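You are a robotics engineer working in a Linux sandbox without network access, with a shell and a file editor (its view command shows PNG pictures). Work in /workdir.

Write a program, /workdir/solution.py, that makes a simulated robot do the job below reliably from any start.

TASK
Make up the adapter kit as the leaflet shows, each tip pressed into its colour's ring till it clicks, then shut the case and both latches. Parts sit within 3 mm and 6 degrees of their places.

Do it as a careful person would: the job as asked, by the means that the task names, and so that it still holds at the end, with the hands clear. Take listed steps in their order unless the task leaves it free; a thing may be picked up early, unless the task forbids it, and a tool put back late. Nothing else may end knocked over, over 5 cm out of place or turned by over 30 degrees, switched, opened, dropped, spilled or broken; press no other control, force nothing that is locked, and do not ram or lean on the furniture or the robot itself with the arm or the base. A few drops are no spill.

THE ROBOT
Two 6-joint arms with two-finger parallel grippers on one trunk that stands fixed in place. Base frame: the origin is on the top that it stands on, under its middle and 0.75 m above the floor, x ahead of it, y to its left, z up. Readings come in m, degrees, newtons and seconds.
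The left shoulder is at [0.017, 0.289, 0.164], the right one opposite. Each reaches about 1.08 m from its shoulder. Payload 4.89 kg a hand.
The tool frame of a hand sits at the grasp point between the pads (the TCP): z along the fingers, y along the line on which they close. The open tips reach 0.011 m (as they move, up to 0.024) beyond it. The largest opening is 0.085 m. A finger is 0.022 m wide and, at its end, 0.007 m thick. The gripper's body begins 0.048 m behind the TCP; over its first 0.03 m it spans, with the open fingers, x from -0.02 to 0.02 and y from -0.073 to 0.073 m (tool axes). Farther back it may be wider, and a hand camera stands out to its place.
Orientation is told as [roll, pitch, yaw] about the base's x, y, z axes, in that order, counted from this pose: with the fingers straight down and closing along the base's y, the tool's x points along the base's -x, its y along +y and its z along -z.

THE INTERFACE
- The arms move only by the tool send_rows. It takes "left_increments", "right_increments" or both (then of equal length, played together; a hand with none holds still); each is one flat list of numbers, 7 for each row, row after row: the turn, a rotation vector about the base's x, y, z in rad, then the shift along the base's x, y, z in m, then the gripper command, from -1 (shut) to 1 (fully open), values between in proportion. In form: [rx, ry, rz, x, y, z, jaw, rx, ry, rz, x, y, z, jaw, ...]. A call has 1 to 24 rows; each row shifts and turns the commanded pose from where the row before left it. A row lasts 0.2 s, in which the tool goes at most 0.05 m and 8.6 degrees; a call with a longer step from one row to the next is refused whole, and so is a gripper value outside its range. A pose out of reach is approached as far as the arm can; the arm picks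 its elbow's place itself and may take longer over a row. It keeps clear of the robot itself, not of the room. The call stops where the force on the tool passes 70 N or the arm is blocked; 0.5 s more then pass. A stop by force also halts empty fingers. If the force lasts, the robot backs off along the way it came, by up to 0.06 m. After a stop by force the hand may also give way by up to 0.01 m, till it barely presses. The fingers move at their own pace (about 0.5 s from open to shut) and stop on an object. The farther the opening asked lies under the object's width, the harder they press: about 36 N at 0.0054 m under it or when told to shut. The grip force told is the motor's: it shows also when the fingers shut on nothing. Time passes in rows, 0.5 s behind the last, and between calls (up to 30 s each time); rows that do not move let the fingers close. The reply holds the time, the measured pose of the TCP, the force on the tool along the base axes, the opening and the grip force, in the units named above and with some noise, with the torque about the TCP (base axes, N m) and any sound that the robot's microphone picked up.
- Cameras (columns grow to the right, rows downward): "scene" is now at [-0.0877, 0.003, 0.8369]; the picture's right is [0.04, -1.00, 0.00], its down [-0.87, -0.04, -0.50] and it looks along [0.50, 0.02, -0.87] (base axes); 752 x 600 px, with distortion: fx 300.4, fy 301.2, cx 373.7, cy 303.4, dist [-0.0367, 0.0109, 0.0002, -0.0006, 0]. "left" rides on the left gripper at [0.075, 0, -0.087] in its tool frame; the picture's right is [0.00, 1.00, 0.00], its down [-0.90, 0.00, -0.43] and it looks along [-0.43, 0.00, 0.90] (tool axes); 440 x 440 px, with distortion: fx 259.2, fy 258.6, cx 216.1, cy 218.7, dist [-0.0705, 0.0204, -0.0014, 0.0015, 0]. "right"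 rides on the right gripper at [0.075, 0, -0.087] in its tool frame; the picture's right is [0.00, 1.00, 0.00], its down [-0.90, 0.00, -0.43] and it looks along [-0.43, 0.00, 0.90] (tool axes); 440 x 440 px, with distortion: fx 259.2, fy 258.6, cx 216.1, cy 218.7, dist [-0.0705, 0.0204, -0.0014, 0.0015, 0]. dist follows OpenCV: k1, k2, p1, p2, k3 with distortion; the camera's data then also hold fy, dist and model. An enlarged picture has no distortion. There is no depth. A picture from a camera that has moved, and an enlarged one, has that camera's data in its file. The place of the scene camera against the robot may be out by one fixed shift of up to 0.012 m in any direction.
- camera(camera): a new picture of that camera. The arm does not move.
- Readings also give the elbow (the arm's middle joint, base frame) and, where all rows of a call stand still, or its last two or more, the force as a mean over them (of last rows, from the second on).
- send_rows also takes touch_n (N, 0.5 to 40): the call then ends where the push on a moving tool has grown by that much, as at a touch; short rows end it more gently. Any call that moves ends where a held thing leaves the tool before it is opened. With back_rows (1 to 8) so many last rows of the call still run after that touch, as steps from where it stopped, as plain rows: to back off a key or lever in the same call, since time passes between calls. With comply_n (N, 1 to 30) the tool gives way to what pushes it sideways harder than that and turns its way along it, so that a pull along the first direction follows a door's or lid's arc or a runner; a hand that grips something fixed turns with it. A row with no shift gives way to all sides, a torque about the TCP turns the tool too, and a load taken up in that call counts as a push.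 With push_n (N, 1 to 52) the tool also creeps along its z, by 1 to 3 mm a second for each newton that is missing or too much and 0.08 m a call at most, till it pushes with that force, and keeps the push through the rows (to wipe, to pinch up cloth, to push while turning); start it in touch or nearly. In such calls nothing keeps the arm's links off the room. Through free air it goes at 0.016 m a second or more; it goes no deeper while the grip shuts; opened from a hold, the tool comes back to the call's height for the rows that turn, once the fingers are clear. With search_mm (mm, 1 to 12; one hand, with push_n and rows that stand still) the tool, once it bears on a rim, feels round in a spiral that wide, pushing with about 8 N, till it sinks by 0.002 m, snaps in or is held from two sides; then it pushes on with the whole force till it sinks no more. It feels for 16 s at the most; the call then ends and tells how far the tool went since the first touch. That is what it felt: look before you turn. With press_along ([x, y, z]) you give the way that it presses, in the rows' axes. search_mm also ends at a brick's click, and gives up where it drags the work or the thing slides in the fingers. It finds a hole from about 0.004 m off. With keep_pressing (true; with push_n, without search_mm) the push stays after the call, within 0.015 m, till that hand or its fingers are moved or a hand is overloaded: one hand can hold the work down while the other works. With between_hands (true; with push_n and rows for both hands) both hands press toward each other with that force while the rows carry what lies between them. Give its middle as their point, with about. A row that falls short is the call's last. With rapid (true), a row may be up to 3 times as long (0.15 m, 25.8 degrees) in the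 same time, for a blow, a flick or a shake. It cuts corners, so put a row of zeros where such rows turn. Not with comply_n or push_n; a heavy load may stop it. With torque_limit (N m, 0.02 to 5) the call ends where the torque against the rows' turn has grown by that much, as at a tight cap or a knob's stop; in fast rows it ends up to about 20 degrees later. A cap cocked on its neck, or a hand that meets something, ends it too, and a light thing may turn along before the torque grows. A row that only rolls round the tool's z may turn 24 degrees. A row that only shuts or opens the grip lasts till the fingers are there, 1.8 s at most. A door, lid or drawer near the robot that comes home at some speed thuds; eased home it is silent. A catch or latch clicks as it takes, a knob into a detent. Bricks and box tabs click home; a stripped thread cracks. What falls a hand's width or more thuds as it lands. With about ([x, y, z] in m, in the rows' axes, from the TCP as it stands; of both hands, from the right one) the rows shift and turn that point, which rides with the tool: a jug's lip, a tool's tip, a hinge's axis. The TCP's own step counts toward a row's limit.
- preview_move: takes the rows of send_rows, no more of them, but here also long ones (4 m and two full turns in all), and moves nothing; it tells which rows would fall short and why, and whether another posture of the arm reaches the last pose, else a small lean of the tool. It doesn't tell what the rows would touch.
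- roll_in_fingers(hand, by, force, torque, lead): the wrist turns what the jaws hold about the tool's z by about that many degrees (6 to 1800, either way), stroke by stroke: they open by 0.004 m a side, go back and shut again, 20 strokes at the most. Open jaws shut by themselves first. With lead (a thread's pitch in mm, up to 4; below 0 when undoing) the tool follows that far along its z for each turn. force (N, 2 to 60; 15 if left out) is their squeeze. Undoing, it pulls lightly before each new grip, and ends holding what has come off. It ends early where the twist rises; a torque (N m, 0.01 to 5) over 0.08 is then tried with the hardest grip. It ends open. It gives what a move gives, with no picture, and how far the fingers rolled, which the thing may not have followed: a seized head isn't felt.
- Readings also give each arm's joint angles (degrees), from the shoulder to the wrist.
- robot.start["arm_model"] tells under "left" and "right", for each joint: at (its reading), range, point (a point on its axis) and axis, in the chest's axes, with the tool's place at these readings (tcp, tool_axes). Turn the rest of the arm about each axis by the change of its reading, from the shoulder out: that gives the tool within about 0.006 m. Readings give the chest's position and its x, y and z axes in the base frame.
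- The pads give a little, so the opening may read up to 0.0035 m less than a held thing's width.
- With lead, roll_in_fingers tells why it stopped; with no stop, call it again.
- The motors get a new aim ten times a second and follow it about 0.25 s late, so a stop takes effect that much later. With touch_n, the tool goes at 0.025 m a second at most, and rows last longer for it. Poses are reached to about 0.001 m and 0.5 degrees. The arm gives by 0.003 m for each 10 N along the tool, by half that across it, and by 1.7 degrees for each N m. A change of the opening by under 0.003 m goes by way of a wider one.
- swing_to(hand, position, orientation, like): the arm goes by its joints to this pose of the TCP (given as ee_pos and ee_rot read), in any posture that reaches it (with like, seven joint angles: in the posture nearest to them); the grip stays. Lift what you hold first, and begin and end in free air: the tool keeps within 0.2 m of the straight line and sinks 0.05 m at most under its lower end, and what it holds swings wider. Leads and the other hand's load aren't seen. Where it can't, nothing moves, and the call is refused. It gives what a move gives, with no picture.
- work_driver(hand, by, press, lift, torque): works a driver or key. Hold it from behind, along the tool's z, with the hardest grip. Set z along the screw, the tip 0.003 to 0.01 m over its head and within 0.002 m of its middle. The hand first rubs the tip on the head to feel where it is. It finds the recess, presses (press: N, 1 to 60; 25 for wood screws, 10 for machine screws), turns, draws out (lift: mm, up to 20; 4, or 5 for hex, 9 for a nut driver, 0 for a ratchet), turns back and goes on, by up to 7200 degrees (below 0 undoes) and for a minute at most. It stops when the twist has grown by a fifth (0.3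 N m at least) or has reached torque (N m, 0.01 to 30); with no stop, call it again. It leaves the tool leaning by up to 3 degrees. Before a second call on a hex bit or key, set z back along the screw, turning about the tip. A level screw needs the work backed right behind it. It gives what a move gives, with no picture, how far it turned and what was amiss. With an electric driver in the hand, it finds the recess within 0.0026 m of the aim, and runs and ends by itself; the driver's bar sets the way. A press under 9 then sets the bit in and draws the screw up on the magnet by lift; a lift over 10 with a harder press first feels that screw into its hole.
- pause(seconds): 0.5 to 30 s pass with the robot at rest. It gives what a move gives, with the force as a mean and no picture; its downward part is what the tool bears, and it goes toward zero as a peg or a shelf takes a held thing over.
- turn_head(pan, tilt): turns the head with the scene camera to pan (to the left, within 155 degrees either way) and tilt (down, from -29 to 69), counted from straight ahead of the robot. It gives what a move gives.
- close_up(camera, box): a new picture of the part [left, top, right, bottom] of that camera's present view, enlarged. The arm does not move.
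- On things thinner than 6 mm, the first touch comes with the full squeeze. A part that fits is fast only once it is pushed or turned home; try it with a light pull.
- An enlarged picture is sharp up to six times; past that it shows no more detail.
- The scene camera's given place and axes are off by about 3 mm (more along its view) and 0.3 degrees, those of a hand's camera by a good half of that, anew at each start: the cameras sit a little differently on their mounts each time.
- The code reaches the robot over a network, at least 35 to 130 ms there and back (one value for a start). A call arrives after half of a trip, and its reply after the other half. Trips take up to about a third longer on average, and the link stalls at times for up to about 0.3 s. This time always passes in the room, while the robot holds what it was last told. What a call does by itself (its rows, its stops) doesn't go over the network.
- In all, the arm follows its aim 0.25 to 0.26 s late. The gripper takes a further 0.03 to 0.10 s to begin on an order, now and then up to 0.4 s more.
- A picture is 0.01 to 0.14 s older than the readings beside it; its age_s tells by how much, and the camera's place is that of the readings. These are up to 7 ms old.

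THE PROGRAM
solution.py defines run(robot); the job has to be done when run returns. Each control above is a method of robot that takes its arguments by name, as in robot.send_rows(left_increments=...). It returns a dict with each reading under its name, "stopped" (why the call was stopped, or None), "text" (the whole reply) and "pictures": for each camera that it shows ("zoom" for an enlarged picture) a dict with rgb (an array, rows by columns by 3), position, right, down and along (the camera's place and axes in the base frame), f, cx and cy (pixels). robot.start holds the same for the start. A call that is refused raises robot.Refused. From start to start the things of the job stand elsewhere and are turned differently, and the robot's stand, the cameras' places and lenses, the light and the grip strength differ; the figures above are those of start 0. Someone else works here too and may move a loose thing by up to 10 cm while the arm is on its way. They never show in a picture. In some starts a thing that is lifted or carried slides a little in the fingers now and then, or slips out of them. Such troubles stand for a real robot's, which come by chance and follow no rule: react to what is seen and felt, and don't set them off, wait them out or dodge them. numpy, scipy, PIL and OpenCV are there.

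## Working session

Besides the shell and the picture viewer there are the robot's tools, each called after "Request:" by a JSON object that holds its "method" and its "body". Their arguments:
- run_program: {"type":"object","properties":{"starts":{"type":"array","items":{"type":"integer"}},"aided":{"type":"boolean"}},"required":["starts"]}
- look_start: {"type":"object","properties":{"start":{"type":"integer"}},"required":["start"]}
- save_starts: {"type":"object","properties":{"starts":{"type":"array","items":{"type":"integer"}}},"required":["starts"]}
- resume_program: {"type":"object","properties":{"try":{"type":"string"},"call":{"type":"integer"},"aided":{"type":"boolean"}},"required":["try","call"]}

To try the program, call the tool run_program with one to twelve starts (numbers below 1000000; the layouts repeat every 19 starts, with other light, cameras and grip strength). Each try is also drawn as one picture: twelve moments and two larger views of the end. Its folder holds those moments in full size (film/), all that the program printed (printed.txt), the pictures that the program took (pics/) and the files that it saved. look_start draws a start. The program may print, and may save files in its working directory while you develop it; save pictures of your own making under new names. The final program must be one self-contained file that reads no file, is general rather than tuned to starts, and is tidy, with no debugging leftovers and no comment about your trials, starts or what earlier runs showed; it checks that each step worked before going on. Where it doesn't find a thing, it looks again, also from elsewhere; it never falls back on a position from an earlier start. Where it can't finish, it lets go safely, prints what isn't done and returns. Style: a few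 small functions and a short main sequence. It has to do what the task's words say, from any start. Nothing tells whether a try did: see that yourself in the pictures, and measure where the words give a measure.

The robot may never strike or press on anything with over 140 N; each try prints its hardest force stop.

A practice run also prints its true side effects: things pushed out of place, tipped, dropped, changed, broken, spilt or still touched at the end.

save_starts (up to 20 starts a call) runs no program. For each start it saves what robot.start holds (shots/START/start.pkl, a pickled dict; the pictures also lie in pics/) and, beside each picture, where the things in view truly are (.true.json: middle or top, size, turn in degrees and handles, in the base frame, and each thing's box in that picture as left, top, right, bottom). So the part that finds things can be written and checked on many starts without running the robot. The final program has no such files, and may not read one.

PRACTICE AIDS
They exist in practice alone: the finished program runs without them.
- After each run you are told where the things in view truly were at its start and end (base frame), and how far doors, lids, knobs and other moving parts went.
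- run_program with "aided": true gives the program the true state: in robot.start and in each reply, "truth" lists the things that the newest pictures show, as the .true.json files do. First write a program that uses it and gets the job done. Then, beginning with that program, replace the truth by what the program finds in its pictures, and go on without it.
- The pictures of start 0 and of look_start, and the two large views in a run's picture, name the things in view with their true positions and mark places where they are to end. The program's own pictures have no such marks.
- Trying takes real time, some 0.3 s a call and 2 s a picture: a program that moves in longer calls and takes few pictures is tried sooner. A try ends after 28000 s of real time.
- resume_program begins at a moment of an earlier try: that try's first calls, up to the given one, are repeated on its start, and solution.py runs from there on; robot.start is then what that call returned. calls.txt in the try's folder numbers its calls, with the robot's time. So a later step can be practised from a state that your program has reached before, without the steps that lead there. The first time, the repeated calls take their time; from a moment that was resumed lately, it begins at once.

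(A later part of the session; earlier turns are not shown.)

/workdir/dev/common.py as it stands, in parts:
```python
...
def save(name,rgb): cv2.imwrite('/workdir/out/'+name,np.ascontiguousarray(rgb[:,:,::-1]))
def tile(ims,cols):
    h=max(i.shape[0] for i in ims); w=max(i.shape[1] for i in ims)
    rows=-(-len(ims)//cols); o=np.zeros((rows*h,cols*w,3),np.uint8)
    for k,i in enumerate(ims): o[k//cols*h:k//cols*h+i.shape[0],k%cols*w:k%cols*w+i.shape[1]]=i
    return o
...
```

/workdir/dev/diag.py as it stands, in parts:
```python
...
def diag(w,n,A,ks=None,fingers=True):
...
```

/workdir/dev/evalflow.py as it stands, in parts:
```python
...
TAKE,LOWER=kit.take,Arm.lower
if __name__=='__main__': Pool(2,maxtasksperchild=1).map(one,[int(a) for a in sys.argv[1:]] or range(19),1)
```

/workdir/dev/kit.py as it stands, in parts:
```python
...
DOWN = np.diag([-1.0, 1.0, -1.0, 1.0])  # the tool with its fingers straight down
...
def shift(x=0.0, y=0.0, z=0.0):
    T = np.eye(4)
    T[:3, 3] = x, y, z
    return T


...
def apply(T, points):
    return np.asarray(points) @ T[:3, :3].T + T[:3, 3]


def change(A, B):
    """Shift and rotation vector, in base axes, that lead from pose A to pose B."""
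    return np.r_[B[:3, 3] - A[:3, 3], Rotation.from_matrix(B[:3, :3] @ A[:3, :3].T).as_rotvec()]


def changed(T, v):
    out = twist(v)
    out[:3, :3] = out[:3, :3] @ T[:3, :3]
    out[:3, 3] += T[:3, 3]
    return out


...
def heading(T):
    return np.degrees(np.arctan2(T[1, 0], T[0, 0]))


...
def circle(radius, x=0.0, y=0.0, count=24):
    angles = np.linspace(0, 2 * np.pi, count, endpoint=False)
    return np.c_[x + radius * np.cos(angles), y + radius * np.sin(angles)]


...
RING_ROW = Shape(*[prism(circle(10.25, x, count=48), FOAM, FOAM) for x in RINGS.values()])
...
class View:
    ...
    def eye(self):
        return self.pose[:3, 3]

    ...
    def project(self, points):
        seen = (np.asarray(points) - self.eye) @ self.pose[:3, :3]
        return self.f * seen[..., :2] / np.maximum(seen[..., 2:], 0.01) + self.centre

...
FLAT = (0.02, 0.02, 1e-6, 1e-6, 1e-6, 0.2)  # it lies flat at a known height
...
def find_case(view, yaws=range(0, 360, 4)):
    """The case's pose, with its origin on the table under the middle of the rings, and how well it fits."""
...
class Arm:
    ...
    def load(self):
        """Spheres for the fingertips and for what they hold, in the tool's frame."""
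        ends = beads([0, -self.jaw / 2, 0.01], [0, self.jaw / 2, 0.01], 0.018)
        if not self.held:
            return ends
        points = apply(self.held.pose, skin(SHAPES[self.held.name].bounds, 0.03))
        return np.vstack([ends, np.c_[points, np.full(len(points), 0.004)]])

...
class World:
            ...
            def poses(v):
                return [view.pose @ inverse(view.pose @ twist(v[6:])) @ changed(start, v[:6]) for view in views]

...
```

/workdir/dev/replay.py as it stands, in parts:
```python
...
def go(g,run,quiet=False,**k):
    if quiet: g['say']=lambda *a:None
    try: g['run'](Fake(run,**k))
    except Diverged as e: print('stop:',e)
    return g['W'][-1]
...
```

```bash
cd /workdir/runs; cat > ../dev/calls.py <<'EOF'
"calls.py RUN a b: raw calls"
import pickle,sys,numpy as np
s,calls=pickle.load(open(f'/workdir/runs/{sys.argv[1]}/tape.pkl','rb'))
for i in range(int(sys.argv[2])-1,min(int(sys.argv[3]),len(calls))):
    n,k,c=calls[i]; a='left' if 'left_increments' in k else 'right'
    if n!='send_rows': print(i+1,n,k); continue
    print(i+1,a[0],{x:(len(b)//7 if 'incr' in x else b) for x,b in k.items()},c.get('time'),'o',c.get(a+'_opening'),c.get(a+'_grasp_force'),c.get(a+'_ee_pos'),c.get(a+'_ee_rot'),'F',c.get(a+'_wrist_force'),'q',c.get(a+'_joint angles'),str(c.get('stopped'))[:70])
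    if len(sys.argv)>4: print('   ',' | '.join(l for l in c['text'].splitlines() if not l.startswith(('left_','right_','time','chest','head','truth')))[:600])
EOF
cd ../dev; python calls.py 027_start13 17 20 t; python calls.py 027_start5 121 125 t; python calls.py 027_start5 305 310; python calls.py 027_start10 220 225
```

```text
17 close_up {'camera': 'left', 'box': [36, 0, 331, 295]}
18 l {'left_increments': 13} 22.6 o 0.0853 0.1 [0.1747, 0.2364, 0.6048] [-0.2, -0.5, -20.3] F [-0.7, -0.1, -1.4] q [19.5, -25.9, 0.0, 66.0, 40.7, 89.8, -0.8] None
    left joints allow a turn about the tool's z of: [170.0, -170.0]
19 r {'right_increments': 15} 26.2 o 0.0851 0.0 [0.2731, 0.1025, 0.1586] [21.9, 0.2, 90.3] F [-0.4, 0.3, 0.2] q [47.1, 18.5, 0.0, 95.1, 98.1, 74.3, -45.3] None
    right joints allow a turn about the tool's z of: [220.0, -130.0]
20 r {'right_increments': 15} 29.8 o 0.0851 0.1 [0.1825, -0.238, 0.6051] [0.4, -0.7, 19.8] F [1.7, 0.2, 0.1] q [17.8, -25.6, 0.0, 66.0, 41.0, 89.6, -1.9] None
    right joints allow a turn about the tool's z of: [170.0, -170.0]
121 l {'left_increments': 1} 280.9 o 0.0389 23.0 [0.212, 0.4574, 0.0323] [-19.2, -45.1, -84.5] F [0.3, 0.6, 2.2] q [-70.4, -3.6, 0.0, 148.3, 96.6, 90.8, -162.5] None
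    left joints allow a turn about the tool's z of: [10.0, -330.0]
122 l {'left_increments': 1} 281.9 o 0.0501 0.0 [0.212, 0.4574, 0.0322] [-19.2, -45.1, -84.5] F [-0.7, -0.6, 0.8] q [-70.4, -3.6, 0.0, 148.3, 96.6, 90.8, -162.5] None
    left joints allow a turn about the tool's z of: [10.0, -330.0]
123 l {'left_increments': 4} 283.2 o 0.0501 0.2 [0.2253, 0.4549, 0.0914] [-19.2, -44.9, -84.6] F [0.6, 0.1, 0.3] q [-67.5, -12.6, 0.0, 142.5, 81.9, 88.7, -160.6] None
    left joints allow a turn about the tool's z of: [10.0, -10.0]
124 l {'left_increments': 17} 284.2 o 0.0501 0.1 [0.2268, 0.4572, 0.1085] [-19.2, -45.0, -84.5] F [0.4, -0.4, -0.6] q [-67.5, -14.3, 0.0, 140.5, 78.1, 88.7, -160.6] None
    left hand out of reach, approached as far as the arm can: row 1 (row 1: the arm would meet the robot's body; short by 0.022 m and 0.0 degrees) | left joints allow a turn about the tool's z of: [10.0, 0.0]
125 l {'left_increments': 4} 295.6 o 0.0501 0.1 [0.2295, 0.451, 0.0898] [-19.1, -19.9, -84.3] F [-0.9, 1.2, -0.4] q [-55.9, -28.3, 0.0, 146.9, 91.3, 92.6, -142.9] None
    left joints allow a turn about the tool's z of: [30.0, -30.0]
305 r {'right_increments': 1} 647.9 o 0.0126 23.2 [0.2957, 0.0792, 0.0796] [-0.3, 0.0, 3.0] F [0.5, -0.1, -0.3] q [50.7, 18.0, 0.0, 110.9, 128.7, 90.2, 47.7] None
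306 r {'right_increments': 16, 'touch_n': 10} 651.7 o 0.012 23.1 [0.2962, 0.0802, 0.0442] [-0.1, -0.2, 3.0] F [-0.6, -0.3, 4.5] q [50.8, 21.5, 0.0, 112.7, 134.3, 90.2, 47.8] None
307 r {'right_increments': 1, 'push_n': 10, 'search_mm': 3, 'press_along': [0, 0, -1]} 657.9 o 0.012 22.8 [0.2959, 0.0809, 0.0436] [-0.6, -0.6, 2.9] F [-1.0, 1.0, 0.5] q [51.1, 21.7, 0.0, 112.5, 134.1, 90.8, 48.2] stopped in row 1 (right hand): it sank and bears again, or is held fro
308 r {'right_increments': 3} 659.0 o 0.012 22.6 [0.2957, 0.0823, 0.1042] [-0.6, -0.6, 2.9] F [0.6, -0.2, -0.3] q [51.3, 16.3, 0.0, 108.9, 125.1, 90.8, 48.4] None
309 r {'right_increments': 1} 659.9 o 0.012 22.6 [0.2953, 0.08, 0.1055] [-0.1, -0.1, 2.9] F [-0.1, -0.3, -0.8] q [50.8, 15.8, 0.0, 109.3, 125.1, 90.1, 47.9] None
310 close_up {'camera': 'right', 'box': [0, 35, 405, 440]}
220 l {'left_increments': 1} 438.9 o 0.0127 33.3 [0.3858, -0.0667, 0.0363] [-0.1, 0.2, -88.1] F [-0.1, 0.5, 0.4] q [43.0, 25.8, 0.0, 107.3, 132.9, 90.1, -45.1] None
221 l {'left_increments': 4} 440.3 o 0.0127 33.4 [0.3862, -0.0666, 0.096] [-0.1, 0.2, -88.1] F [0.4, -0.5, 0.3] q [43.0, 20.5, 0.0, 104.2, 124.5, 90.1, -45.1] None
222 l {'left_increments': 9} 442.7 o 0.0116 0.0 [0.2435, 0.152, 0.1061] [0.0, -0.3, -87.6] F [-0.4, -0.6, -0.3] q [31.0, -17.6, 0.0, 142.0, 124.5, 89.8, -56.6] None
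223 close_up {'camera': 'left', 'box': [58, 51, 374, 368]}
224 l {'left_increments': 9} 443.9 o 0.0002 27.0 [0.2599, 0.1373, 0.1153] [0.0, -0.2, -87.6] F [0.0, -0.3, -0.1] q [31.8, -14.6, 0.0, 138.5, 124.0, 89.8, -55.8] stopped in row 2 (left hand): the held thing left the tool; the comman
225 l {'left_increments': 9} 446.3 o 0.0002 27.5 [0.3874, -0.0667, 0.0966] [0.1, 0.2, -88.1] F [0.2, 0.2, 0.1] q [42.9, 20.6, 0.0, 104.1, 124.6, 90.2, -45.2] None
```

```bash
cd /workdir/runs; for s in 0 1 3 4 5 6 7 8 10 16; do echo "== $s"; grep "in_hand .*truth" 027_start$s/log.txt | awk '{print $5,$6,$7,$8,$9,$10,$11,$12,$13,$14,$15,$16,$17,$18,$19}' | python -c "
import sys,re
for l in sys.stdin:
    m=re.search(r'truth-belief \[(.*?)\]',l)
    if m and max(abs(float(x)) for x in m.group(1).split(','))>1.3: print('  ',l.strip())
"; grep -c "search_mm.*miss" 027_start$s/log.txt; grep "press_in.*False" 027_start$s/log.txt | cut -c1-100; done; grep -h "rate" 027_start*/log.txt | awk '{n=$4; if(n=="car")v=$6; else v=$5; a[n]=a[n]" "v} END{for(k in a)print k,a[k]}' | python -c "
import sys,numpy as np
for l in sys.stdin:
    p=l.split(); v=np.sort([float(x) for x in p[1:]]); print(p[0],len(v),v[:8].tolist(),np.median(v))"
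```

```text
== 0
   AU [-0.1, -0.5, -3.2] [-0.8, 0.0, 0.1] [0.63] truth-belief [0.4, -0.4, -3.3] tilt 0/0 yaw
   white [-0.1, 0.1, -0.2] [-0.2, 0.8, 0.0] [0.41] truth-belief [-0.4, 1.4, -0.1] tilt 1/0 yaw
2
== 1
4
== 3
1
== 4
0
== 5
   UK [-0.5, 0.1, 2.5] [-0.1, -0.4, 0.1] [0.31] truth-belief [-1.2, 1.3, -8.2] tilt 1/0 yaw
   car plug [-0.5, -0.1, -2.1] [0.5, -0.4, 0.5] [0.6] truth-belief [-0.7, -0.0, -2.2] tilt 1/0
   pink [-0.1, 0.0, -1.7] [0.1, -0.1, 0.0] [0.27] truth-belief [-0.1, 0.2, 6.0] tilt 0/0 yaw
3
 307  658 press_in (right,pink,[295.6 79.4 44.8 y-177 t180]) -> False 
== 6
2
== 7
2
== 8
   EU [-0.4, -1.4, 0.5] [0.9, 0.1, 0.1] [0.6] truth-belief [0.1, -1.5, 0.0] tilt 1/0 yaw
2
== 10
   red [0.0, 0.0, -0.1] [-0.2, -0.1, -0.0] [0.23] truth-belief [0.5, -2.2, -46.3] tilt 15/1 yaw
1
== 16
0
orange 32 [0.14, 0.2, 0.21, 0.23, 0.23, 0.23, 0.26, 0.28] 0.42
brick 37 [0.23, 0.27, 0.3, 0.3, 0.33, 0.34, 0.37, 0.41] 0.56
purple 32 [0.17, 0.18, 0.19, 0.19, 0.21, 0.23, 0.3, 0.31] 0.43
red 31 [0.06, 0.06, 0.18, 0.21, 0.22, 0.26, 0.28, 0.29] 0.43
car 34 [0.18, 0.26, 0.28, 0.29, 0.29, 0.39, 0.39, 0.41] 0.57
UK 40 [0.14, 0.19, 0.21, 0.22, 0.24, 0.28, 0.38, 0.39] 0.655
white 39 [0.17, 0.2, 0.2, 0.23, 0.24, 0.25, 0.27, 0.28] 0.4
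yellow 33 [0.15, 0.17, 0.18, 0.19, 0.2, 0.23, 0.28, 0.28] 0.42
pink 38 [0.09, 0.11, 0.14, 0.15, 0.16, 0.18, 0.18, 0.18] 0.365
lead 45 [0.17, 0.27, 0.27, 0.28, 0.31, 0.34, 0.35, 0.36] 0.51
AU 35 [0.21, 0.25, 0.28, 0.3, 0.35, 0.38, 0.43, 0.47] 0.64
black 29 [0.08, 0.24, 0.26, 0.26, 0.26, 0.3, 0.3, 0.37] 0.49
EU 34 [0.16, 0.16, 0.29, 0.32, 0.4, 0.48, 0.48, 0.54] 0.6950000000000001
blue 29 [0.19, 0.19, 0.25, 0.27, 0.28, 0.33, 0.33, 0.34] 0.45
teal 28 [0.07, 0.13, 0.17, 0.23, 0.23, 0.24, 0.26, 0.26] 0.425
green 28 [0.15, 0.18, 0.28, 0.3, 0.31, 0.34, 0.36, 0.38] 0.475
US 33 [0.12, 0.14, 0.2, 0.35, 0.38, 0.38, 0.4, 0.45] 0.62
```

```bash
cd /workdir/dev; export OMP_NUM_THREADS=1; rm -f ../out/o.png; python calls.py 027_start9 12 25 | cut -c1-200; python - <<'EOF'
import replay, common, numpy as np, cv2
g=replay.load('027_start9')
F=g['fit']; rec=[]
def fit(shape,views,poses,spread,*a,**k):
    r=F(shape,views,poses,spread,*a,**k)
    if len(views)==3: rec.append((views,poses(r[0]),poses(0*r[0]))); print(np.round(r[0]*1000,1),np.round(r[1],2))
    return r
g['fit']=fit
w=replay.go(g,'027_start9',quiet=True)
ims=[]
for views,ps,p0 in rec:
    for v,p in zip(views,ps):
        im=common.u8(v.rgb)
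        for q in v.project(g['apply'](p,g['RING_ROW'].points[::6])): cv2.circle(im,tuple(np.int32(q)),1,(255,0,0),-1)
        ims.append(cv2.resize(im,(440,440)))
common.save('o.png',common.tile(ims,3))
EOF
```

```text
12 l {'left_increments': 13} 16.7 o 0.0852 0.1 [0.34, 0.0967, 0.1602] [-0.1, 20.0, -30.1] F [-0.4, -0.7, -0.5] q [30.7, 5.3, 0.0, 109.7, 94.9, 89.7, 0.5] None
13 close_up {'camera': 'left', 'box': [55, 17, 368, 330]}
14 l {'left_increments': 7} 18.9 o 0.0852 0.1 [0.2553, 0.1219, 0.1645] [-0.2, -14.7, 0.2] F [-0.1, 0.6, 0.1] q [41.6, -20.2, 0.0, 138.1, 129.1, 99.6, 40.8] None
15 close_up {'camera': 'left', 'box': [93, 0, 400, 307]}
16 l {'left_increments': 13} 22.4 o 0.0852 0.0 [0.2954, 0.1609, 0.1659] [0.1, -15.0, -90.1] F [0.4, 0.5, 0.2] q [14.0, -25.8, 0.0, 138.8, 116.8, 75.5, -75.6] None
17 close_up {'camera': 'left', 'box': [52, 7, 372, 327]}
18 l {'left_increments': 12} 25.9 o 0.0852 0.2 [0.1756, 0.234, 0.6062] [0.1, -0.4, -20.0] F [-0.3, -0.9, -0.2] q [20.5, -25.2, 0.0, 65.5, 40.6, 90.1, 0.5] None
19 r {'right_increments': 15} 29.6 o 0.0855 0.0 [0.3378, 0.098, 0.1581] [22.1, 0.4, 60.2] F [0.4, -0.2, 0.0] q [39.9, 17.5, 0.0, 98.7, 107.8, 69.5, -21.7] None
20 close_up {'camera': 'right', 'box': [33, 39, 333, 339]}
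21 r {'right_increments': 9} 32.2 o 0.0855 0.0 [0.2914, 0.1279, 0.1691] [0.0, -0.3, -0.1] F [0.0, -0.4, 0.3] q [54.2, 16.6, 0.0, 97.6, 114.3, 90.2, 54.2] None
22 close_up {'camera': 'right', 'box': [74, 0, 394, 321]}
23 r {'right_increments': 13} 35.6 o 0.0855 0.1 [0.3463, 0.1266, 0.1588] [-22.1, 0.1, -89.9] F [0.4, 0.2, -0.8] q [43.7, 26.0, 0.0, 84.1, 93.8, 74.9, 131.5] None
24 close_up {'camera': 'right', 'box': [99, 35, 400, 336]}
25 r {'right_increments': 16} 39.6 o 0.0855 0.0 [0.1752, -0.2357, 0.6067] [0.2, -0.4, 20.1] F [-0.8, -0.8, -1.0] q [19.6, -25.5, 0.0, 65.5, 40.4, 89.8, -0.5] None
[-0.6  1.1 -0.  -0.  -0.  -0.8  0.5 -0.5 -2.1  0.7  0.4  0.2] [0.83 0.84 0.84]
[-0.1 -0.2  0.   0.  -0.   0.6 -0.  -0.1  0.3  0.4  0.1  0.1] [0.83 0.09 0.21]
the right camera does not find the rings
Not done: lead, brick, UK, EU, US, AU, car plug, pink, red, orange, yellow, white, black, green, teal, blue, purple, lid, first latch, second latch
real 5 cpu 5 calls 25 troubles 0
```

View /workdir/out/o.png

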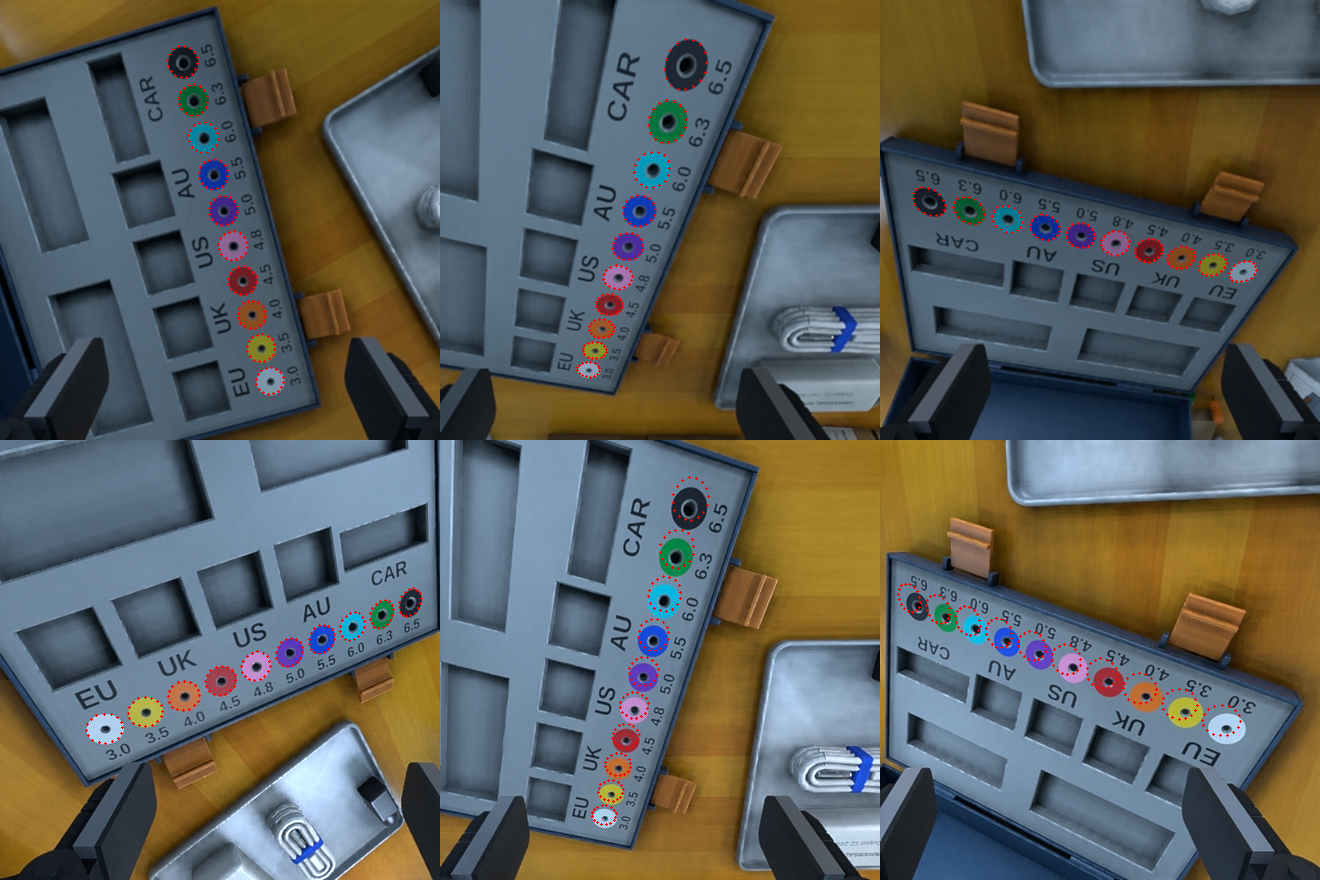

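```bash
cd /workdir/dev; cat > lens.py <<'EOF'
import pickle,glob,numpy as np
from scipy.spatial.transform import Rotation as R
for d in sorted(glob.glob('/workdir/runs/027_*')):
    s,calls=pickle.load(open(d+'/tape.pkl','rb')); out=[]
    for a in('left','right'):
        last=s; A=[];b=[]; ang=[]
        for n,k,c in calls[:200]:
            if n=='send_rows': last=c
            if n=='close_up' and k['camera']==a:
                p=c['pictures']['zoom']; M=R.from_euler('xyz',last[a+'_ee_rot'],degrees=True).as_matrix()@np.diag([-1,1,-1])
                A.append(np.c_[np.eye(3),M]); b.append(np.array(p['position'])-last[a+'_ee_pos'])
        if len(A)<3: continue
        A=np.vstack(A); b=np.concatenate(b); x=np.linalg.lstsq(A,b,rcond=None)[0]; r=(A@x-b).reshape(-1,3)*1000
        out.append(f"{a[0]} off {np.round(x[:3]*1000,1)} lens {np.round(x[3:]*1000,1)} res {r.std():.2f} max {abs(r).max():.1f}")
    print(d[-7:],*out)
EOF
python lens.py
```

```text
_start0 l off [ 0.5 -1.3 -2.8] lens [ 75.    0.  -87.6] res 0.23 max 0.8 r off [ 1.1  0.4 -1.2] lens [ 75.1  -0.  -87.2] res 0.27 max 1.1
_start1 l off [ 0.7  1.3 -2.4] lens [ 75.1   0.  -87.1] res 0.27 max 0.8 r off [-1.1  0.5 -1.3] lens [ 75.1   0.1 -87.2] res 0.27 max 0.9
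start10 l off [-0.8  0.9 -2.3] lens [ 75.    0.  -87.6] res 0.22 max 0.7 r off [-0.7 -0.7 -1. ] lens [ 75.   -0.  -87.3] res 0.18 max 0.5
start13 l off [ 1.2 -0.5 -3.4] lens [ 75.2  -0.1 -88.4] res 0.28 max 0.6
start16 l off [ 1.2 -0.6 -2.6] lens [ 75.   -0.  -87.5] res 0.14 max 0.3 r off [ 0.4  1.1 -1.3] lens [ 75.   -0.  -87.3] res 0.19 max 0.6
_start3 l off [ 0.3  1.  -1.9] lens [ 75.1   0.  -87.3] res 0.22 max 0.9 r off [-0.9  0.2 -1. ] lens [ 75.1  -0.1 -87.3] res 0.24 max 0.6
_start4 l off [-1.4 -0.6 -2.6] lens [ 75.    0.  -87.3] res 0.20 max 0.6 r off [ 0.6 -1.1 -1.2] lens [ 75.1   0.  -87.2] res 0.17 max 0.5
_start5 l off [-0.8  1.  -2.4] lens [ 75.4  -0.  -87.2] res 0.19 max 0.6 r off [-1.  -0.7 -1.7] lens [ 75.1  -0.  -87.7] res 0.19 max 0.5
_start6 l off [-0.7  0.9 -1.8] lens [ 75.    0.  -87.1] res 0.22 max 0.6 r off [-0.7 -0.6 -0.8] lens [ 75.2   0.1 -87.1] res 0.27 max 0.7
_start7 l off [ 1.  -0.7 -2.4] lens [ 75.1  -0.1 -87.7] res 0.22 max 0.8 r off [ 0.6  0.8 -1.2] lens [ 75.1   0.  -87.4] res 0.23 max 0.6
_start8 l off [ 0.7 -0.7 -1.8] lens [ 75.1  -0.  -87.3] res 0.20 max 0.6 r off [ 0.6  0.6 -1. ] lens [ 75.   -0.  -87.4] res 0.21 max 0.6
_start9 l off [ 1.1  0.1 -1.2] lens [ 75.3   0.  -86.8] res 0.05 max 0.1 r off [0.5 0.6 0.8] lens [ 75.6   0.  -85.5] res 0.06 max 0.1
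```

```bash
cd /workdir/dev; export OMP_NUM_THREADS=1; python - <<'EOF'
import replay, common, numpy as np, cv2
from scipy.optimize import least_squares
for run in ['027_start9','027_start0','027_start7']:
    g=replay.load(run); globals().update({k:g[k] for k in 'find_case heading apply RING_ROW FLAT'.split()})
    F=g['fit']
    def fit(shape,views,poses,spread,*a,**k):
        r=F(shape,views,poses,spread,*a,**k)
        if len(views)==3 and shape is RING_ROW:
            p0=poses(0*r[0]); cs=[find_case(v,heading(p0[0])+np.arange(-4,5,2)) for v in views]; print([(np.round(c[:2,3]*1000,1).tolist(),round(heading(c),1),round(s,2)) for c,s in cs])
            pts=RING_ROW.points[::48]
            def misses(v): return np.r_[np.ravel([w.project(apply(p,pts))-w.project(apply(c,pts)) for w,p,(c,_) in zip(views,poses(v*spread),cs)]),v]
            v0=least_squares(misses,np.zeros(12)).x*spread; print('  ls',np.round(v0*1000,1))
            v,sh=F(shape,views,lambda u:poses(u+v0),spread,*a,**k); print('  new',np.round((v+v0)*1000,1),np.round(sh,2)); print('  old',np.round(r[0]*1000,1),np.round(r[1],2))
        return r
    g['fit']=fit
    w=replay.go(g,run,quiet=True,until=27)
EOF
```

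```text
[([291.2, 125.8], np.float64(165.4), np.float64(0.62)), ([292.1, 126.2], np.float64(165.4), np.float64(0.75)), ([290.1, 125.7], np.float64(165.4), np.float64(0.72))]
  ls [-0.4  1.1  0.   0.   0.  -0.3  0.6 -1.2 -0.6 -1.1  0.7  0. ]
  new [-0.6  1.1  0.   0.   0.  -0.5  0.4 -0.8 -2.1 -0.4  0.7  0.1] [0.83 0.84 0.84]
  old [-0.6  1.1 -0.  -0.  -0.  -0.8  0.5 -0.5 -2.1  0.7  0.4  0.2] [0.83 0.84 0.84]
[([288.8, 130.7], np.float64(165.4), np.float64(0.82)), ([292.7, 130.0], np.float64(165.5), np.float64(0.8)), ([293.3, 125.4], np.float64(165.5), np.float64(0.61))]
  ls [ 1.5 -3.6  0.   0.   0.  -0.1 -3.1 -1.6 -1.   1.3  0.8  1.1]
  new [ 1.6 -3.7  0.   0.   0.   0.7 -3.2 -1.4 -1.9  1.6  0.4  0.9] [0.83 0.87 0.85]
  old [-0.1 -0.2  0.   0.  -0.   0.6 -0.  -0.1  0.3  0.4  0.1  0.1] [0.83 0.09 0.21]
the right camera does not find the rings
Not done: lead, brick, UK, EU, US, AU, car plug, pink, red, orange, yellow, white, black, green, teal, blue, purple, lid, first latch, second latch
real 5 cpu 5 calls 25 troubles 0
[([245.2, 126.9], np.float64(-91.5), np.float64(0.84)), ([245.1, 125.5], np.float64(-91.4), np.float64(0.67)), ([247.8, 124.0], np.float64(-91.5), np.float64(0.59))]
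  ls [ 2.6  0.  -0.   0.  -0.   1.   1.4  2.2  1.2  0.4 -0.2 -0.2]
  new [ 2.9 -0.1 -0.  -0.   0.   0.7  1.3  2.5 -0.2 -0.4  0.   0. ] [0.85 0.83 0.85]
  old [ 2.9 -0.1 -0.  -0.   0.   0.6  1.2  2.3 -0.2 -1.2  0.4  0.2] [0.85 0.83 0.85]
[([247.0, 125.9], np.float64(-91.5), np.float64(0.87)), ([246.5, 127.3], np.float64(-91.4), np.float64(0.86)), ([248.1, 128.1], np.float64(-91.5), np.float64(0.81))]
  ls [ 0.8  1.  -0.  -0.   0.   1.1 -0.3  1.2  0.5  0.1  0.1 -0.2]
  new [ 0.8  1.  -0.  -0.   0.   1.3 -0.4  1.1  0.7 -0.1  0.4 -0.1] [0.86 0.85 0.81]
  old [ 0.8  1.  -0.  -0.   0.   1.  -0.4  1.   0.7 -0.4  0.3  0. ] [0.86 0.85 0.82]
real 6 cpu 6 calls 27 troubles 0
stop: end of tape
[([295.0, 50.6], np.float64(-90.0), np.float64(0.82)), ([294.0, 50.9], np.float64(-90.1), np.float64(0.74)), ([293.4, 48.4], np.float64(-90.0), np.float64(0.65))]
  ls [-2.1 -0.4 -0.   0.   0.   1.  -0.4 -1.6 -0.7 -0.5 -0.4 -1.1]
  new [-2.  -0.5 -0.   0.   0.   1.3 -0.3 -1.9  0.3 -0.2 -0.4 -1.1] [0.78 0.44 0.78]
  old [-2.  -0.5 -0.  -0.  -0.   0.6 -0.4 -1.7  0.3  0.5 -0.2 -0.1] [0.78 0.44 0.78]
[([294.7, 50.4], np.float64(-89.9), np.float64(0.66)), ([294.2, 50.0], np.float64(-89.9), np.float64(0.72)), ([293.3, 50.8], np.float64(-90.0), np.float64(0.66))]
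  ls [-1.1 -0.5 -0.  -0.  -0.  -1.6 -0.4 -0.9 -0.4 -0.4  0.   1.1]
  new [-0.8 -0.6 -0.  -0.  -0.  -1.6 -0.7 -0.4 -2.  -0.6 -0.2  1.5] [0.8  0.71 0.84]
  old [-0.8 -0.6 -0.  -0.   0.  -0.8 -0.6 -0.3 -2.  -0.1 -0.2  0.5] [0.8  0.71 0.84]
real 6 cpu 7 calls 27 troubles 0
stop: end of tape
```

```bash
cd /workdir/dev; cat > misses.py <<'EOF'
import pickle,glob,sys,numpy as np
from scipy.spatial.transform import Rotation as R
for d in sorted(glob.glob('/workdir/runs/%s_*'%sys.argv[1])):
    s,calls=pickle.load(open(d+'/tape.pkl','rb')); out=[]
    for a in('left','right'):
        last=s; big=[];small=[]; drift=[]; cmd=np.array(s[a+'_ee_pos']); was=None; G=[]
        for n,k,c in calls:
            if n=='send_rows':
                if a+'_increments' in k:
                    rows=np.reshape(k[a+'_increments'],(-1,7)); cmd=cmd+rows[:,3:6].sum(0)
                    if c['stopped'] or 'out of reach' in c['text']: cmd=np.array(c[a+'_ee_pos']); was=None
                    else:
                        m=np.linalg.norm(c[a+'_ee_pos']-cmd)*1000; was=np.linalg.norm(rows[-1,3:6])>0.021
                        (big if was else small).append(m)
                    if c[a+'_opening']>0.005 and rows[-1,6]==-1: G.append(c[a+'_grasp_force'])
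                last=c
        if big: out.append(f"{a[0]} fast {len(big)} med {np.median(big):.1f} top {np.round(np.sort(big)[-3:],1)} slow med {np.median(small or [0]):.1f} top {np.round(np.sort(small or [0])[-2:],1)} G{np.median(G or [0]):.0f} |")
    print(d[-7:],*out)
EOF
python misses.py 027
```

```text
_start0 l fast 66 med 1.6 top [3.2 3.6 3.7] slow med 1.0 top [3.2 3.5] G36 | r fast 48 med 1.0 top [1.7 1.8 1.8] slow med 0.9 top [3.3 3.3] G36 |
_start1 l fast 49 med 1.7 top [3.6 3.7 4.1] slow med 1.2 top [3.  3.3] G43 | r fast 57 med 2.2 top [4.5 4.8 4.9] slow med 1.7 top [5.7 5.8] G43 |
start10 l fast 50 med 1.8 top [2.9 3.  3.3] slow med 1.1 top [2.3 2.4] G34 | r fast 38 med 2.2 top [3.5 3.6 3.7] slow med 2.1 top [4.3 4.3] G34 |
start13 l fast 3 med 2.0 top [1.8 2.  3.6] slow med 1.3 top [1.3 1.4] G0 | r fast 3 med 3.0 top [1.7 3.  6. ] slow med 0.0 top [0] G0 |
start16 l fast 7 med 1.3 top [1.8 2.1 2.1] slow med 0.9 top [1.2 1.7] G0 | r fast 16 med 1.6 top [2.6 2.8 3.3] slow med 0.9 top [1.6 2.3] G26 |
_start3 l fast 66 med 1.4 top [2.9 3.6 3.9] slow med 1.2 top [4.3 4.4] G27 | r fast 38 med 1.2 top [2.4 2.9 2.9] slow med 1.2 top [4.4 4.4] G27 |
_start4 l fast 65 med 1.2 top [2.5 2.6 2.7] slow med 0.9 top [3.2 3.2] G32 | r fast 45 med 1.1 top [2.6 2.9 3.4] slow med 1.0 top [4.6 4.7] G32 |
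_start5 l fast 74 med 1.7 top [3.9 3.9 4.1] slow med 1.1 top [3.2 3.3] G23 | r fast 64 med 2.0 top [3.9 4.8 4.8] slow med 1.5 top [6.2 6.2] G23 |
_start6 l fast 69 med 2.8 top [5.4 5.4 6.1] slow med 1.8 top [4.8 4.8] G32 | r fast 39 med 3.1 top [4.6 4.7 5.3] slow med 2.2 top [5.8 6. ] G32 |
_start7 l fast 27 med 1.9 top [3.6 4.7 5.1] slow med 1.2 top [3.2 3.6] G34 | r fast 69 med 2.3 top [4.5 4.6 4.9] slow med 2.2 top [4.  4.3] G0 |
_start8 l fast 73 med 1.9 top [4.4 4.6 5.5] slow med 1.3 top [4.9 4.9] G30 | r fast 37 med 2.0 top [3.6 3.9 3.9] slow med 1.8 top [4.8 4.8] G30 |
_start9 l fast 3 med 1.7 top [0.4 1.7 2.7] slow med 1.3 top [0.9 1.7] G0 | r fast 3 med 1.8 top [1.1 1.8 1.8] slow med 1.0 top [0.9 1.1] G0 |
```

```bash
cd /workdir/dev; cat > misses2.py <<'EOF'
import pickle,glob,sys,numpy as np
from kit import *
for run in sys.argv[1:]:
    s,calls=pickle.load(open('/workdir/runs/%s/tape.pkl'%run,'rb'))
    for a in('left','right'):
        def pose(c):
            T=shift(*c[a+'_ee_pos']); T[:3,:3]=Rotation.from_euler('xyz',c[a+'_ee_rot'],degrees=True).as_matrix(); return T@DOWN
        cmd=pose(s); X=[];Y=[];prev=np.zeros(6); k2=0
        for n,k,c in calls:
            if n=='send_rows' and a+'_increments' in k:
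                rows=np.reshape(k[a+'_increments'],(-1,7))
                for r in rows: before=cmd; cmd=changed(cmd,np.r_[r[3:6],r[:3]])
                if c['stopped'] or 'out of reach' in c['text']: cmd=pose(c); prev=prev*0; continue
                m=change(cmd,pose(c)); v=change(before,cmd)
                if np.linalg.norm(v[:3])>0.001: X.append(np.r_[v[:3],prev[:3]]); Y.append(m[:3])
                if k2<14 and a=='right': print(len(rows),'last',np.round(v[:3]*1000),'miss',np.round(m[:3]*1000,1),np.round(np.degrees(m[3:]),1),c[a+'_ee_pos']); k2+=1
                prev=m
        X,Y=np.array(X),np.array(Y)
        if len(X)>10:
            A=np.c_[X[:,:3].ravel(),X[:,3:].ravel()]; co=np.linalg.lstsq(A,Y.ravel(),rcond=None)[0]; print(run,a,'coef last row, prev miss',co.round(3),'res',((Y.ravel()-A@co)*1000).std().round(2))
EOF
python misses2.py 027_start13 027_start6 027_start7 | cut -c1-150
```

```text
13 last [-36.   4.  21.] miss [ 0.8 -1.1  2.7] [-0.1 -0.5 -0.2] [0.1769, -0.2362, 0.6102]
15 last [-16.  13. -37.] miss [-5.3  2.5  1. ] [-0.1 -0.2  0.2] [0.2731, 0.1025, 0.1586]
15 last [-30. -23.  16.] miss [ 1.  -0.4 -1.3] [ 0.4 -0.4 -0.1] [0.1825, -0.238, 0.6051]
027_start6 left coef last row, prev miss [0.006 0.59 ] res 1.2
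11 last [-39.   1.  20.] miss [ 1.8  2.5 -0.7] [-0.1 -0.5 -0. ] [0.1779, -0.2326, 0.6068]
14 last [-10.  12. -39.] miss [ 1.  -3.1 -0.9] [-0.3 -0.1  0.1] [0.3453, 0.0459, 0.1596]
7 last [-12.   3.   5.] miss [0.6 0.9 1.9] [-0.  -0.1 -0.3] [0.2598, 0.0704, 0.1665]
13 last [4. 0. 0.] miss [-0.   0.6  0.2] [-0.1 -0.1 -0.4] [0.3123, 0.0839, 0.1641]
7 last [-5. 29. -4.] miss [-0.   0.6 -2.1] [-0.2  0.   0. ] [0.3117, 0.3098, 0.1066]
17 last [-2.  1.  1.] miss [-0.1  0.9  0.1] [ 0.2 -0.  -0.2] [0.2894, 0.3312, 0.1121]
2 last [36. -1.  1.] miss [ 1.6  1.2 -0.9] [ 0.2  0.1 -0.1] [0.3634, 0.3326, 0.113]
13 last [ 1. -0.  1.] miss [ 1.  -0.6  1. ] [ 0.1 -0.1  0.1] [0.3848, 0.3435, 0.1185]
23 last [-28. -17.   2.] miss [ 0.2 -0.3  2.6] [ 0.  -0.2  0.2] [0.1756, -0.2357, 0.6101]
22 last [-11.  18. -34.] miss [-0.3 -2.7  1.5] [ 0.1 -0.   0.1] [0.445, 0.2705, 0.1107]
24 last [0. 0. 0.] miss [ 0.9  0.4 -0. ] [0.1 0.  0.2] [0.4548, 0.2745, 0.1116]
22 last [-34. -16.   4.] miss [-1.1 -0.6 -0.6] [ 0.1 -0.2 -0. ] [0.1745, -0.2354, 0.6062]
16 last [ -4.   4. -38.] miss [ 1.8 -4.8 -1.3] [ 0.1 -0.  -0.1] [0.4194, -0.4831, 0.1165]
16 last [-37.  -1.  22.] miss [ 0.6  0.9 -0.1] [ 0.1 -0.4  0. ] [0.1762, -0.2325, 0.6075]
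027_start6 right coef last row, prev miss [0.002 0.571] res 1.46
027_start7 left coef last row, prev miss [0.013 0.636] res 0.9
12 last [-40.  -5.  15.] miss [-1.5  0.1 -1.4] [-0.2 -0.4 -0.1] [0.1746, -0.235, 0.6061]
14 last [-10.  12. -39.] miss [0.2 1.1 0.4] [-0.4  0.   0.1] [0.345, 0.0512, 0.1611]
5 last [-18.  -3.   6.] miss [1.8 0.  2. ] [-0.1  0.1  0.2] [0.2562, 0.0498, 0.1663]
13 last [ 3. -2.  1.] miss [-0.7  0.9  0.3] [ 0.  -0.2  0.2] [0.2919, 0.0119, 0.164]
17 last [-8. 18. -7.] miss [-0.9 -0.6 -0.1] [-0.3  0.   0.1] [0.2837, 0.3152, 0.1084]
17 last [ 2. -0.  1.] miss [0.3 0.7 0.9] [-0.   0.  -0.2] [0.3149, 0.308, 0.1122]
2 last [35.  3.  1.] miss [-1.6 -0.   0.1] [-0.1  0.2 -0. ] [0.3839, 0.3164, 0.1133]
17 last [-2.  0.  1.] miss [ 0.5 -0.4  1.3] [-0.3  0.1  0.2] [0.3568, 0.3249, 0.1119]
24 last [-0.  0.  0.] miss [ 0.6 -0.5  0.6] [-0.1 -0.  -0. ] [0.3596, 0.3396, 0.1179]
4 last [-0.  0.  0.] miss [ 0.3 -0.5  1.6] [ 0.2 -0.   0.1] [0.3588, 0.3412, 0.1205]
23 last [-30. -15.   3.] miss [3.1 0.4 0.7] [ 0.2 -0.2  0.3] [0.1791, -0.2345, 0.6072]
24 last [ -8.  23. -24.] miss [ 0.9  0.3 -1.8] [-0.2  0.   0.1] [0.4248, 0.3097, 0.2811]
5 last [  9.   3. -42.] miss [0.1 0.1 0.5] [-0.1  0.1 -0.3] [0.4326, 0.3705, 0.1104]
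24 last [ 3. -0. -3.] miss [ 0.7 -0.8  1.3] [-0.3 -0.1 -0.1] [0.431, 0.3742, 0.1238]
027_start7 right coef last row, prev miss [0.001 0.655] res 1.13
```

```bash
cd /workdir/dev; cat > misses3.py <<'EOF'
import pickle,glob,sys,numpy as np
from kit import *
ALL=[]; J=[]
for run in sorted(glob.glob('/workdir/runs/02[67]_*')):
    s,calls=pickle.load(open(run+'/tape.pkl','rb')); D=[]
    for a in('left','right'):
        def pose(c):
            T=shift(*c[a+'_ee_pos']); T[:3,:3]=Rotation.from_euler('xyz',c[a+'_ee_rot'],degrees=True).as_matrix(); return T@DOWN
        cmd=pose(s); seq=[]
        for n,k,c in calls:
            if n=='send_rows' and a+'_increments' in k:
                rows=np.reshape(k[a+'_increments'],(-1,7)); c0=cmd
                for r in rows: cmd=changed(cmd,np.r_[r[3:6],r[:3]])
                L=np.linalg.norm(rows[:,3:6],axis=1).sum()
                m=change(cmd,pose(c))[:3]*1000
                if L>0: seq.append((L,m,'touch_n' in k))
                if 'touch_n' in k and len(seq)>=4 and seq[-3][0]>0.1 and seq[-2][0]<0.035 and (not c['stopped'] or 'row 1%d'%(len(rows)-10) in c['stopped']):
                    D.append([seq[-i][1][:2] for i in (1,2,3,4)])
                if c['stopped'] or 'out of reach' in c['text']: cmd=pose(c); seq=[]
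    if len(D)>10:
        D=np.array(D); y=(D[:,0]-D[:,1]).ravel(); X=np.c_[(D[:,2]-D[:,1]).ravel(),(D[:,3]-D[:,1]).ravel()]; co=np.linalg.lstsq(X,y,rcond=None)[0]
        print(run[-11:],len(D),'std m3-m2 %.2f m1-m2 %.2f m0-m2 %.2f'%(y.std(),*X.std(0)),'coef',co.round(2),'res %.2f'%(y-X@co).std()); ALL.append(np.c_[X,y])
A=np.vstack(ALL); co=np.linalg.lstsq(A[:,:2],A[:,2],rcond=None)[0]; print(co,(A[:,2]-A[:,:2]@co).std(),A[:,2].std())
EOF
python misses3.py; grep -h "play . 1[16] {'touch" ../runs/027*/log.txt | python -c "
import sys,re,numpy as np
M=np.array([[float(x) for x in re.search(r'miss \[(.*?)\]',l).group(1).split(',')] for l in sys.stdin]); print(len(M),M[:,:2].std(0),np.percentile(np.hypot(*M[:,:2].T),[50,80,95,100]))"
```

```text
/026_start2 38 std m3-m2 0.85 m1-m2 0.73 m0-m2 0.88 coef [0.25 0.57] res 0.61
/027_start0 31 std m3-m2 0.57 m1-m2 0.60 m0-m2 0.78 coef [0.44 0.3 ] res 0.38
/027_start1 29 std m3-m2 0.92 m1-m2 0.78 m0-m2 1.14 coef [0.22 0.54] res 0.63
027_start10 21 std m3-m2 0.88 m1-m2 0.85 m0-m2 1.12 coef [0.33 0.43] res 0.60
/027_start3 30 std m3-m2 0.60 m1-m2 0.52 m0-m2 0.74 coef [0.27 0.5 ] res 0.43
/027_start4 29 std m3-m2 0.60 m1-m2 0.52 m0-m2 0.68 coef [0.19 0.56] res 0.42
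/027_start5 36 std m3-m2 0.87 m1-m2 0.74 m0-m2 1.14 coef [0.14 0.57] res 0.58
/027_start6 29 std m3-m2 1.22 m1-m2 1.12 m0-m2 1.65 coef [0.18 0.51] res 0.78
/027_start8 33 std m3-m2 0.82 m1-m2 0.76 m0-m2 0.90 coef [-0.2   0.71] res 0.55
[0.17828029 0.53074133] 0.582531887801056 0.8444600127355476
298 [0.53119957 0.54119101] [0.53851648 0.90332311 1.5        2.66833281]
```

```bash
cd /workdir/dev; cat > misses4.py <<'EOF'
import pickle,glob,sys,re,numpy as np
from kit import *
import matplotlib; 
EOF
cat > misses4.py <<'EOF'
import pickle,glob,sys,re,numpy as np
from kit import *
def series(run,a):
    s,calls=pickle.load(open(run+'/tape.pkl','rb'))
    def pose(c):
        T=shift(*c[a+'_ee_pos']); T[:3,:3]=Rotation.from_euler('xyz',c[a+'_ee_rot'],degrees=True).as_matrix(); return T@DOWN
    cmd=pose(s); seq=[]
    for i,(n,k,c) in enumerate(calls):
        if n=='send_rows' and a+'_increments' in k:
            rows=np.reshape(k[a+'_increments'],(-1,7)); st=c['stopped'] or ''; ps=[cmd]
            for r in rows: ps.append(changed(ps[-1],np.r_[r[3:6],r[:3]]))
            L=np.linalg.norm(rows[:,3:6],axis=1).sum(); cmd=ps[-1]; tag=''
            if "row's line" in st:
                j=int(re.search(r'row (\d+)',st).group(1)); v=change(ps[j-1],ps[j])[:3]; v/=np.linalg.norm(v); cmd=shift(*v*(v@(pose(c)-ps[j-1])[:3,3]))@ps[j-1]; tag='touch'
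            elif st or 'out of reach' in c['text']: cmd=pose(c); tag='reset'
            seq.append((i+1,L,change(cmd,pose(c))[:3]*1000,tag or ('t' if 'touch_n' in k else ''),c[a+'_ee_pos']))
    return seq
if __name__=='__main__':
    for x in series('/workdir/runs/'+sys.argv[1],sys.argv[2])[int(sys.argv[3]):int(sys.argv[4])]: print(x[0],'%.3f'%x[1],x[2].round(1),x[3],np.round(x[4],2))
EOF
python misses4.py 027_start6 left 10 85
```

```text
44 0.033 [-1.1 -0.6  0.7]  [ 0.22 -0.32  0.12]
46 0.093 [-0.6  0.3  2.1]  [ 0.3  -0.27  0.12]
48 0.003 [-0.7  0.9  1.1]  [ 0.3  -0.27  0.12]
50 0.800 [0.7 1.3 1.3]  [0.18 0.24 0.61]
56 0.813 [-0.6 -0.9  2.5]  [ 0.4  -0.38  0.29]
57 0.208 [-0.3  0.5  1. ]  [ 0.4  -0.44  0.11]
59 0.009 [-1.5  0.7 -0.7]  [ 0.41 -0.45  0.11]
61 0.915 [-1.9  0.6  1.8]  [0.28 0.16 0.61]
62 0.125 [-3.5  0.3 -0.3]  [0.17 0.24 0.61]
66 0.611 [-3.   0.  -1.3]  [ 0.25 -0.01  0.11]
68 0.032 [-0.1  0.4  0.2]  [ 0.22 -0.02  0.12]
70 0.373 [-3.9  1.  -1.9]  [ 0.23 -0.39  0.11]
72 0.011 [-3.   1.6 -0.6]  [ 0.23 -0.39  0.12]
74 0.163 [-1.3  0.6  0.9]  [ 0.22 -0.23  0.11]
76 0.031 [-2.   1.3  0.5]  [ 0.24 -0.21  0.12]
78 0.066 [-0.5  2.  -1.1]  [ 0.19 -0.25  0.12]
80 0.026 [-1.3  0.5  1. ]  [ 0.2  -0.23  0.12]
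82 0.153 [-3.2  2.6 -0.6]  [ 0.21 -0.08  0.11]
84 0.032 [-1.7  1.9  1.7]  [ 0.24 -0.06  0.12]
86 0.123 [-3.2  0.4 -1.3]  [0.21 0.06 0.12]
88 0.004 [-1.7  1.6  1.2]  [0.21 0.06 0.12]
90 0.581 [-0.6  0.3 -0.3]  [0.18 0.23 0.61]
104 0.583 [-0.2  4.   1. ]  [0.31 0.34 0.1 ]
106 0.025 [-2.2  2.5  1.3]  [0.31 0.34 0.08]
107 0.035 [-1.   2.1 -0.5] t [0.31 0.34 0.04]
108 0.000 [-1.5  2.1 -0.4]  [0.31 0.34 0.04]
109 0.060 [-2.1  0.2 -0.1]  [0.31 0.34 0.1 ]
110 0.404 [-3.   1.1  0.9]  [ 0.41 -0.02  0.11]
112 0.026 [-0.5 -0.1  0.9]  [ 0.41 -0.02  0.08]
113 0.038 [-1.3  1.6  0. ] touch [ 0.41 -0.02  0.04]
114 0.000 [-1.3  1.6  0. ]  [ 0.41 -0.02  0.04]
115 0.060 [-1.2  1.1  0.4]  [ 0.41 -0.02  0.1 ]
117 0.410 [-2.7  1.   1.3]  [0.4  0.32 0.11]
118 0.026 [-1.6  2.4  0.6]  [0.38 0.34 0.1 ]
120 0.025 [-1.6  1.6 -0.1]  [0.38 0.34 0.07]
121 0.035 [-1.9  1.1  0.1] t [0.38 0.34 0.04]
122 0.000 [-1.8  1.1  0.4]  [0.38 0.34 0.04]
123 0.060 [-2.3  0.8  1.7]  [0.38 0.34 0.1 ]
124 0.249 [-3.   1.3 -0.3]  [0.34 0.12 0.18]
125 0.107 [-1.7  2.1  0.4]  [0.41 0.12 0.1 ]
127 0.025 [-0.6 -0.1 -0.2]  [0.41 0.12 0.08]
128 0.038 [-2.4  1.4  0. ] touch [0.41 0.12 0.04]
129 0.000 [-2.9  1.4 -0.1]  [0.41 0.12 0.04]
130 0.060 [-3.9  1.7 -1.8]  [0.41 0.12 0.1 ]
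132 0.421 [-2.1 -1.  -1.1]  [ 0.3  -0.27  0.11]
134 0.025 [-0.4 -0.8 -0.8]  [ 0.3  -0.27  0.09]
135 0.035 [-1.8  0.6 -0.1] t [ 0.29 -0.27  0.05]
136 0.000 [-1.8  0.7 -0. ]  [ 0.29 -0.27  0.05]
137 0.060 [-3.  -1.4 -0.4]  [ 0.29 -0.27  0.11]
138 0.257 [-2.2  1.8  0.2]  [ 0.37 -0.03  0.13]
139 0.144 [-2.  -0.1 -0.9]  [0.35 0.11 0.1 ]
141 0.025 [-1.5  0.8 -0.9]  [0.35 0.11 0.08]
142 0.038 [-1.1  0.9 -0. ] touch [0.35 0.11 0.04]
143 0.000 [-0.9  2.1 -0. ]  [0.35 0.11 0.04]
144 0.060 [-1.5  3.9 -0. ]  [0.35 0.11 0.1 ]
146 0.600 [-1.5  3.3  1.3]  [0.18 0.24 0.61]
177 0.706 [-2.9  3.1  2.7]  [ 0.24 -0.14  0.11]
179 0.026 [-3.1  3.2  4.4]  [ 0.24 -0.14  0.09]
180 0.036 [-2.9  2.6  1.4] t [ 0.24 -0.14  0.05]
181 0.000 [-2.8  2.6  1.6]  [ 0.24 -0.14  0.05]
182 0.060 [-1.8  1.7  1. ]  [ 0.24 -0.14  0.11]
183 0.166 [-1.7  2.7  0.9]  [ 0.34 -0.01  0.11]
184 0.019 [-1.   2.6  0.9]  [0.35 0.01 0.1 ]
186 0.025 [-1.9  4.   0.7]  [0.34 0.01 0.08]
187 0.038 [-1.9  3.6  0. ] touch [0.35 0.01 0.04]
188 0.000 [-2.   3.6 -0.1]  [0.34 0.01 0.04]
189 0.060 [-0.5  2.3  0. ]  [0.35 0.01 0.1 ]
191 0.320 [-4.   3.4 -0.5]  [0.44 0.27 0.15]
192 0.072 [-1.9  3.7  0.1]  [0.48 0.27 0.1 ]
194 0.025 [-1.8  2.  -1.2]  [0.48 0.27 0.07]
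195 0.035 [-1.6  2.3 -1. ] t [0.48 0.27 0.04]
196 0.000 [-1.6  2.2 -0.8]  [0.48 0.27 0.04]
197 0.060 [-1.9  2.7 -1.9]  [0.48 0.27 0.1 ]
198 0.412 [-1.   2.6 -1.3]  [ 0.36 -0.02  0.11]
199 0.035 [-1.4  3.5 -1.4]  [ 0.35 -0.04  0.1 ]
```

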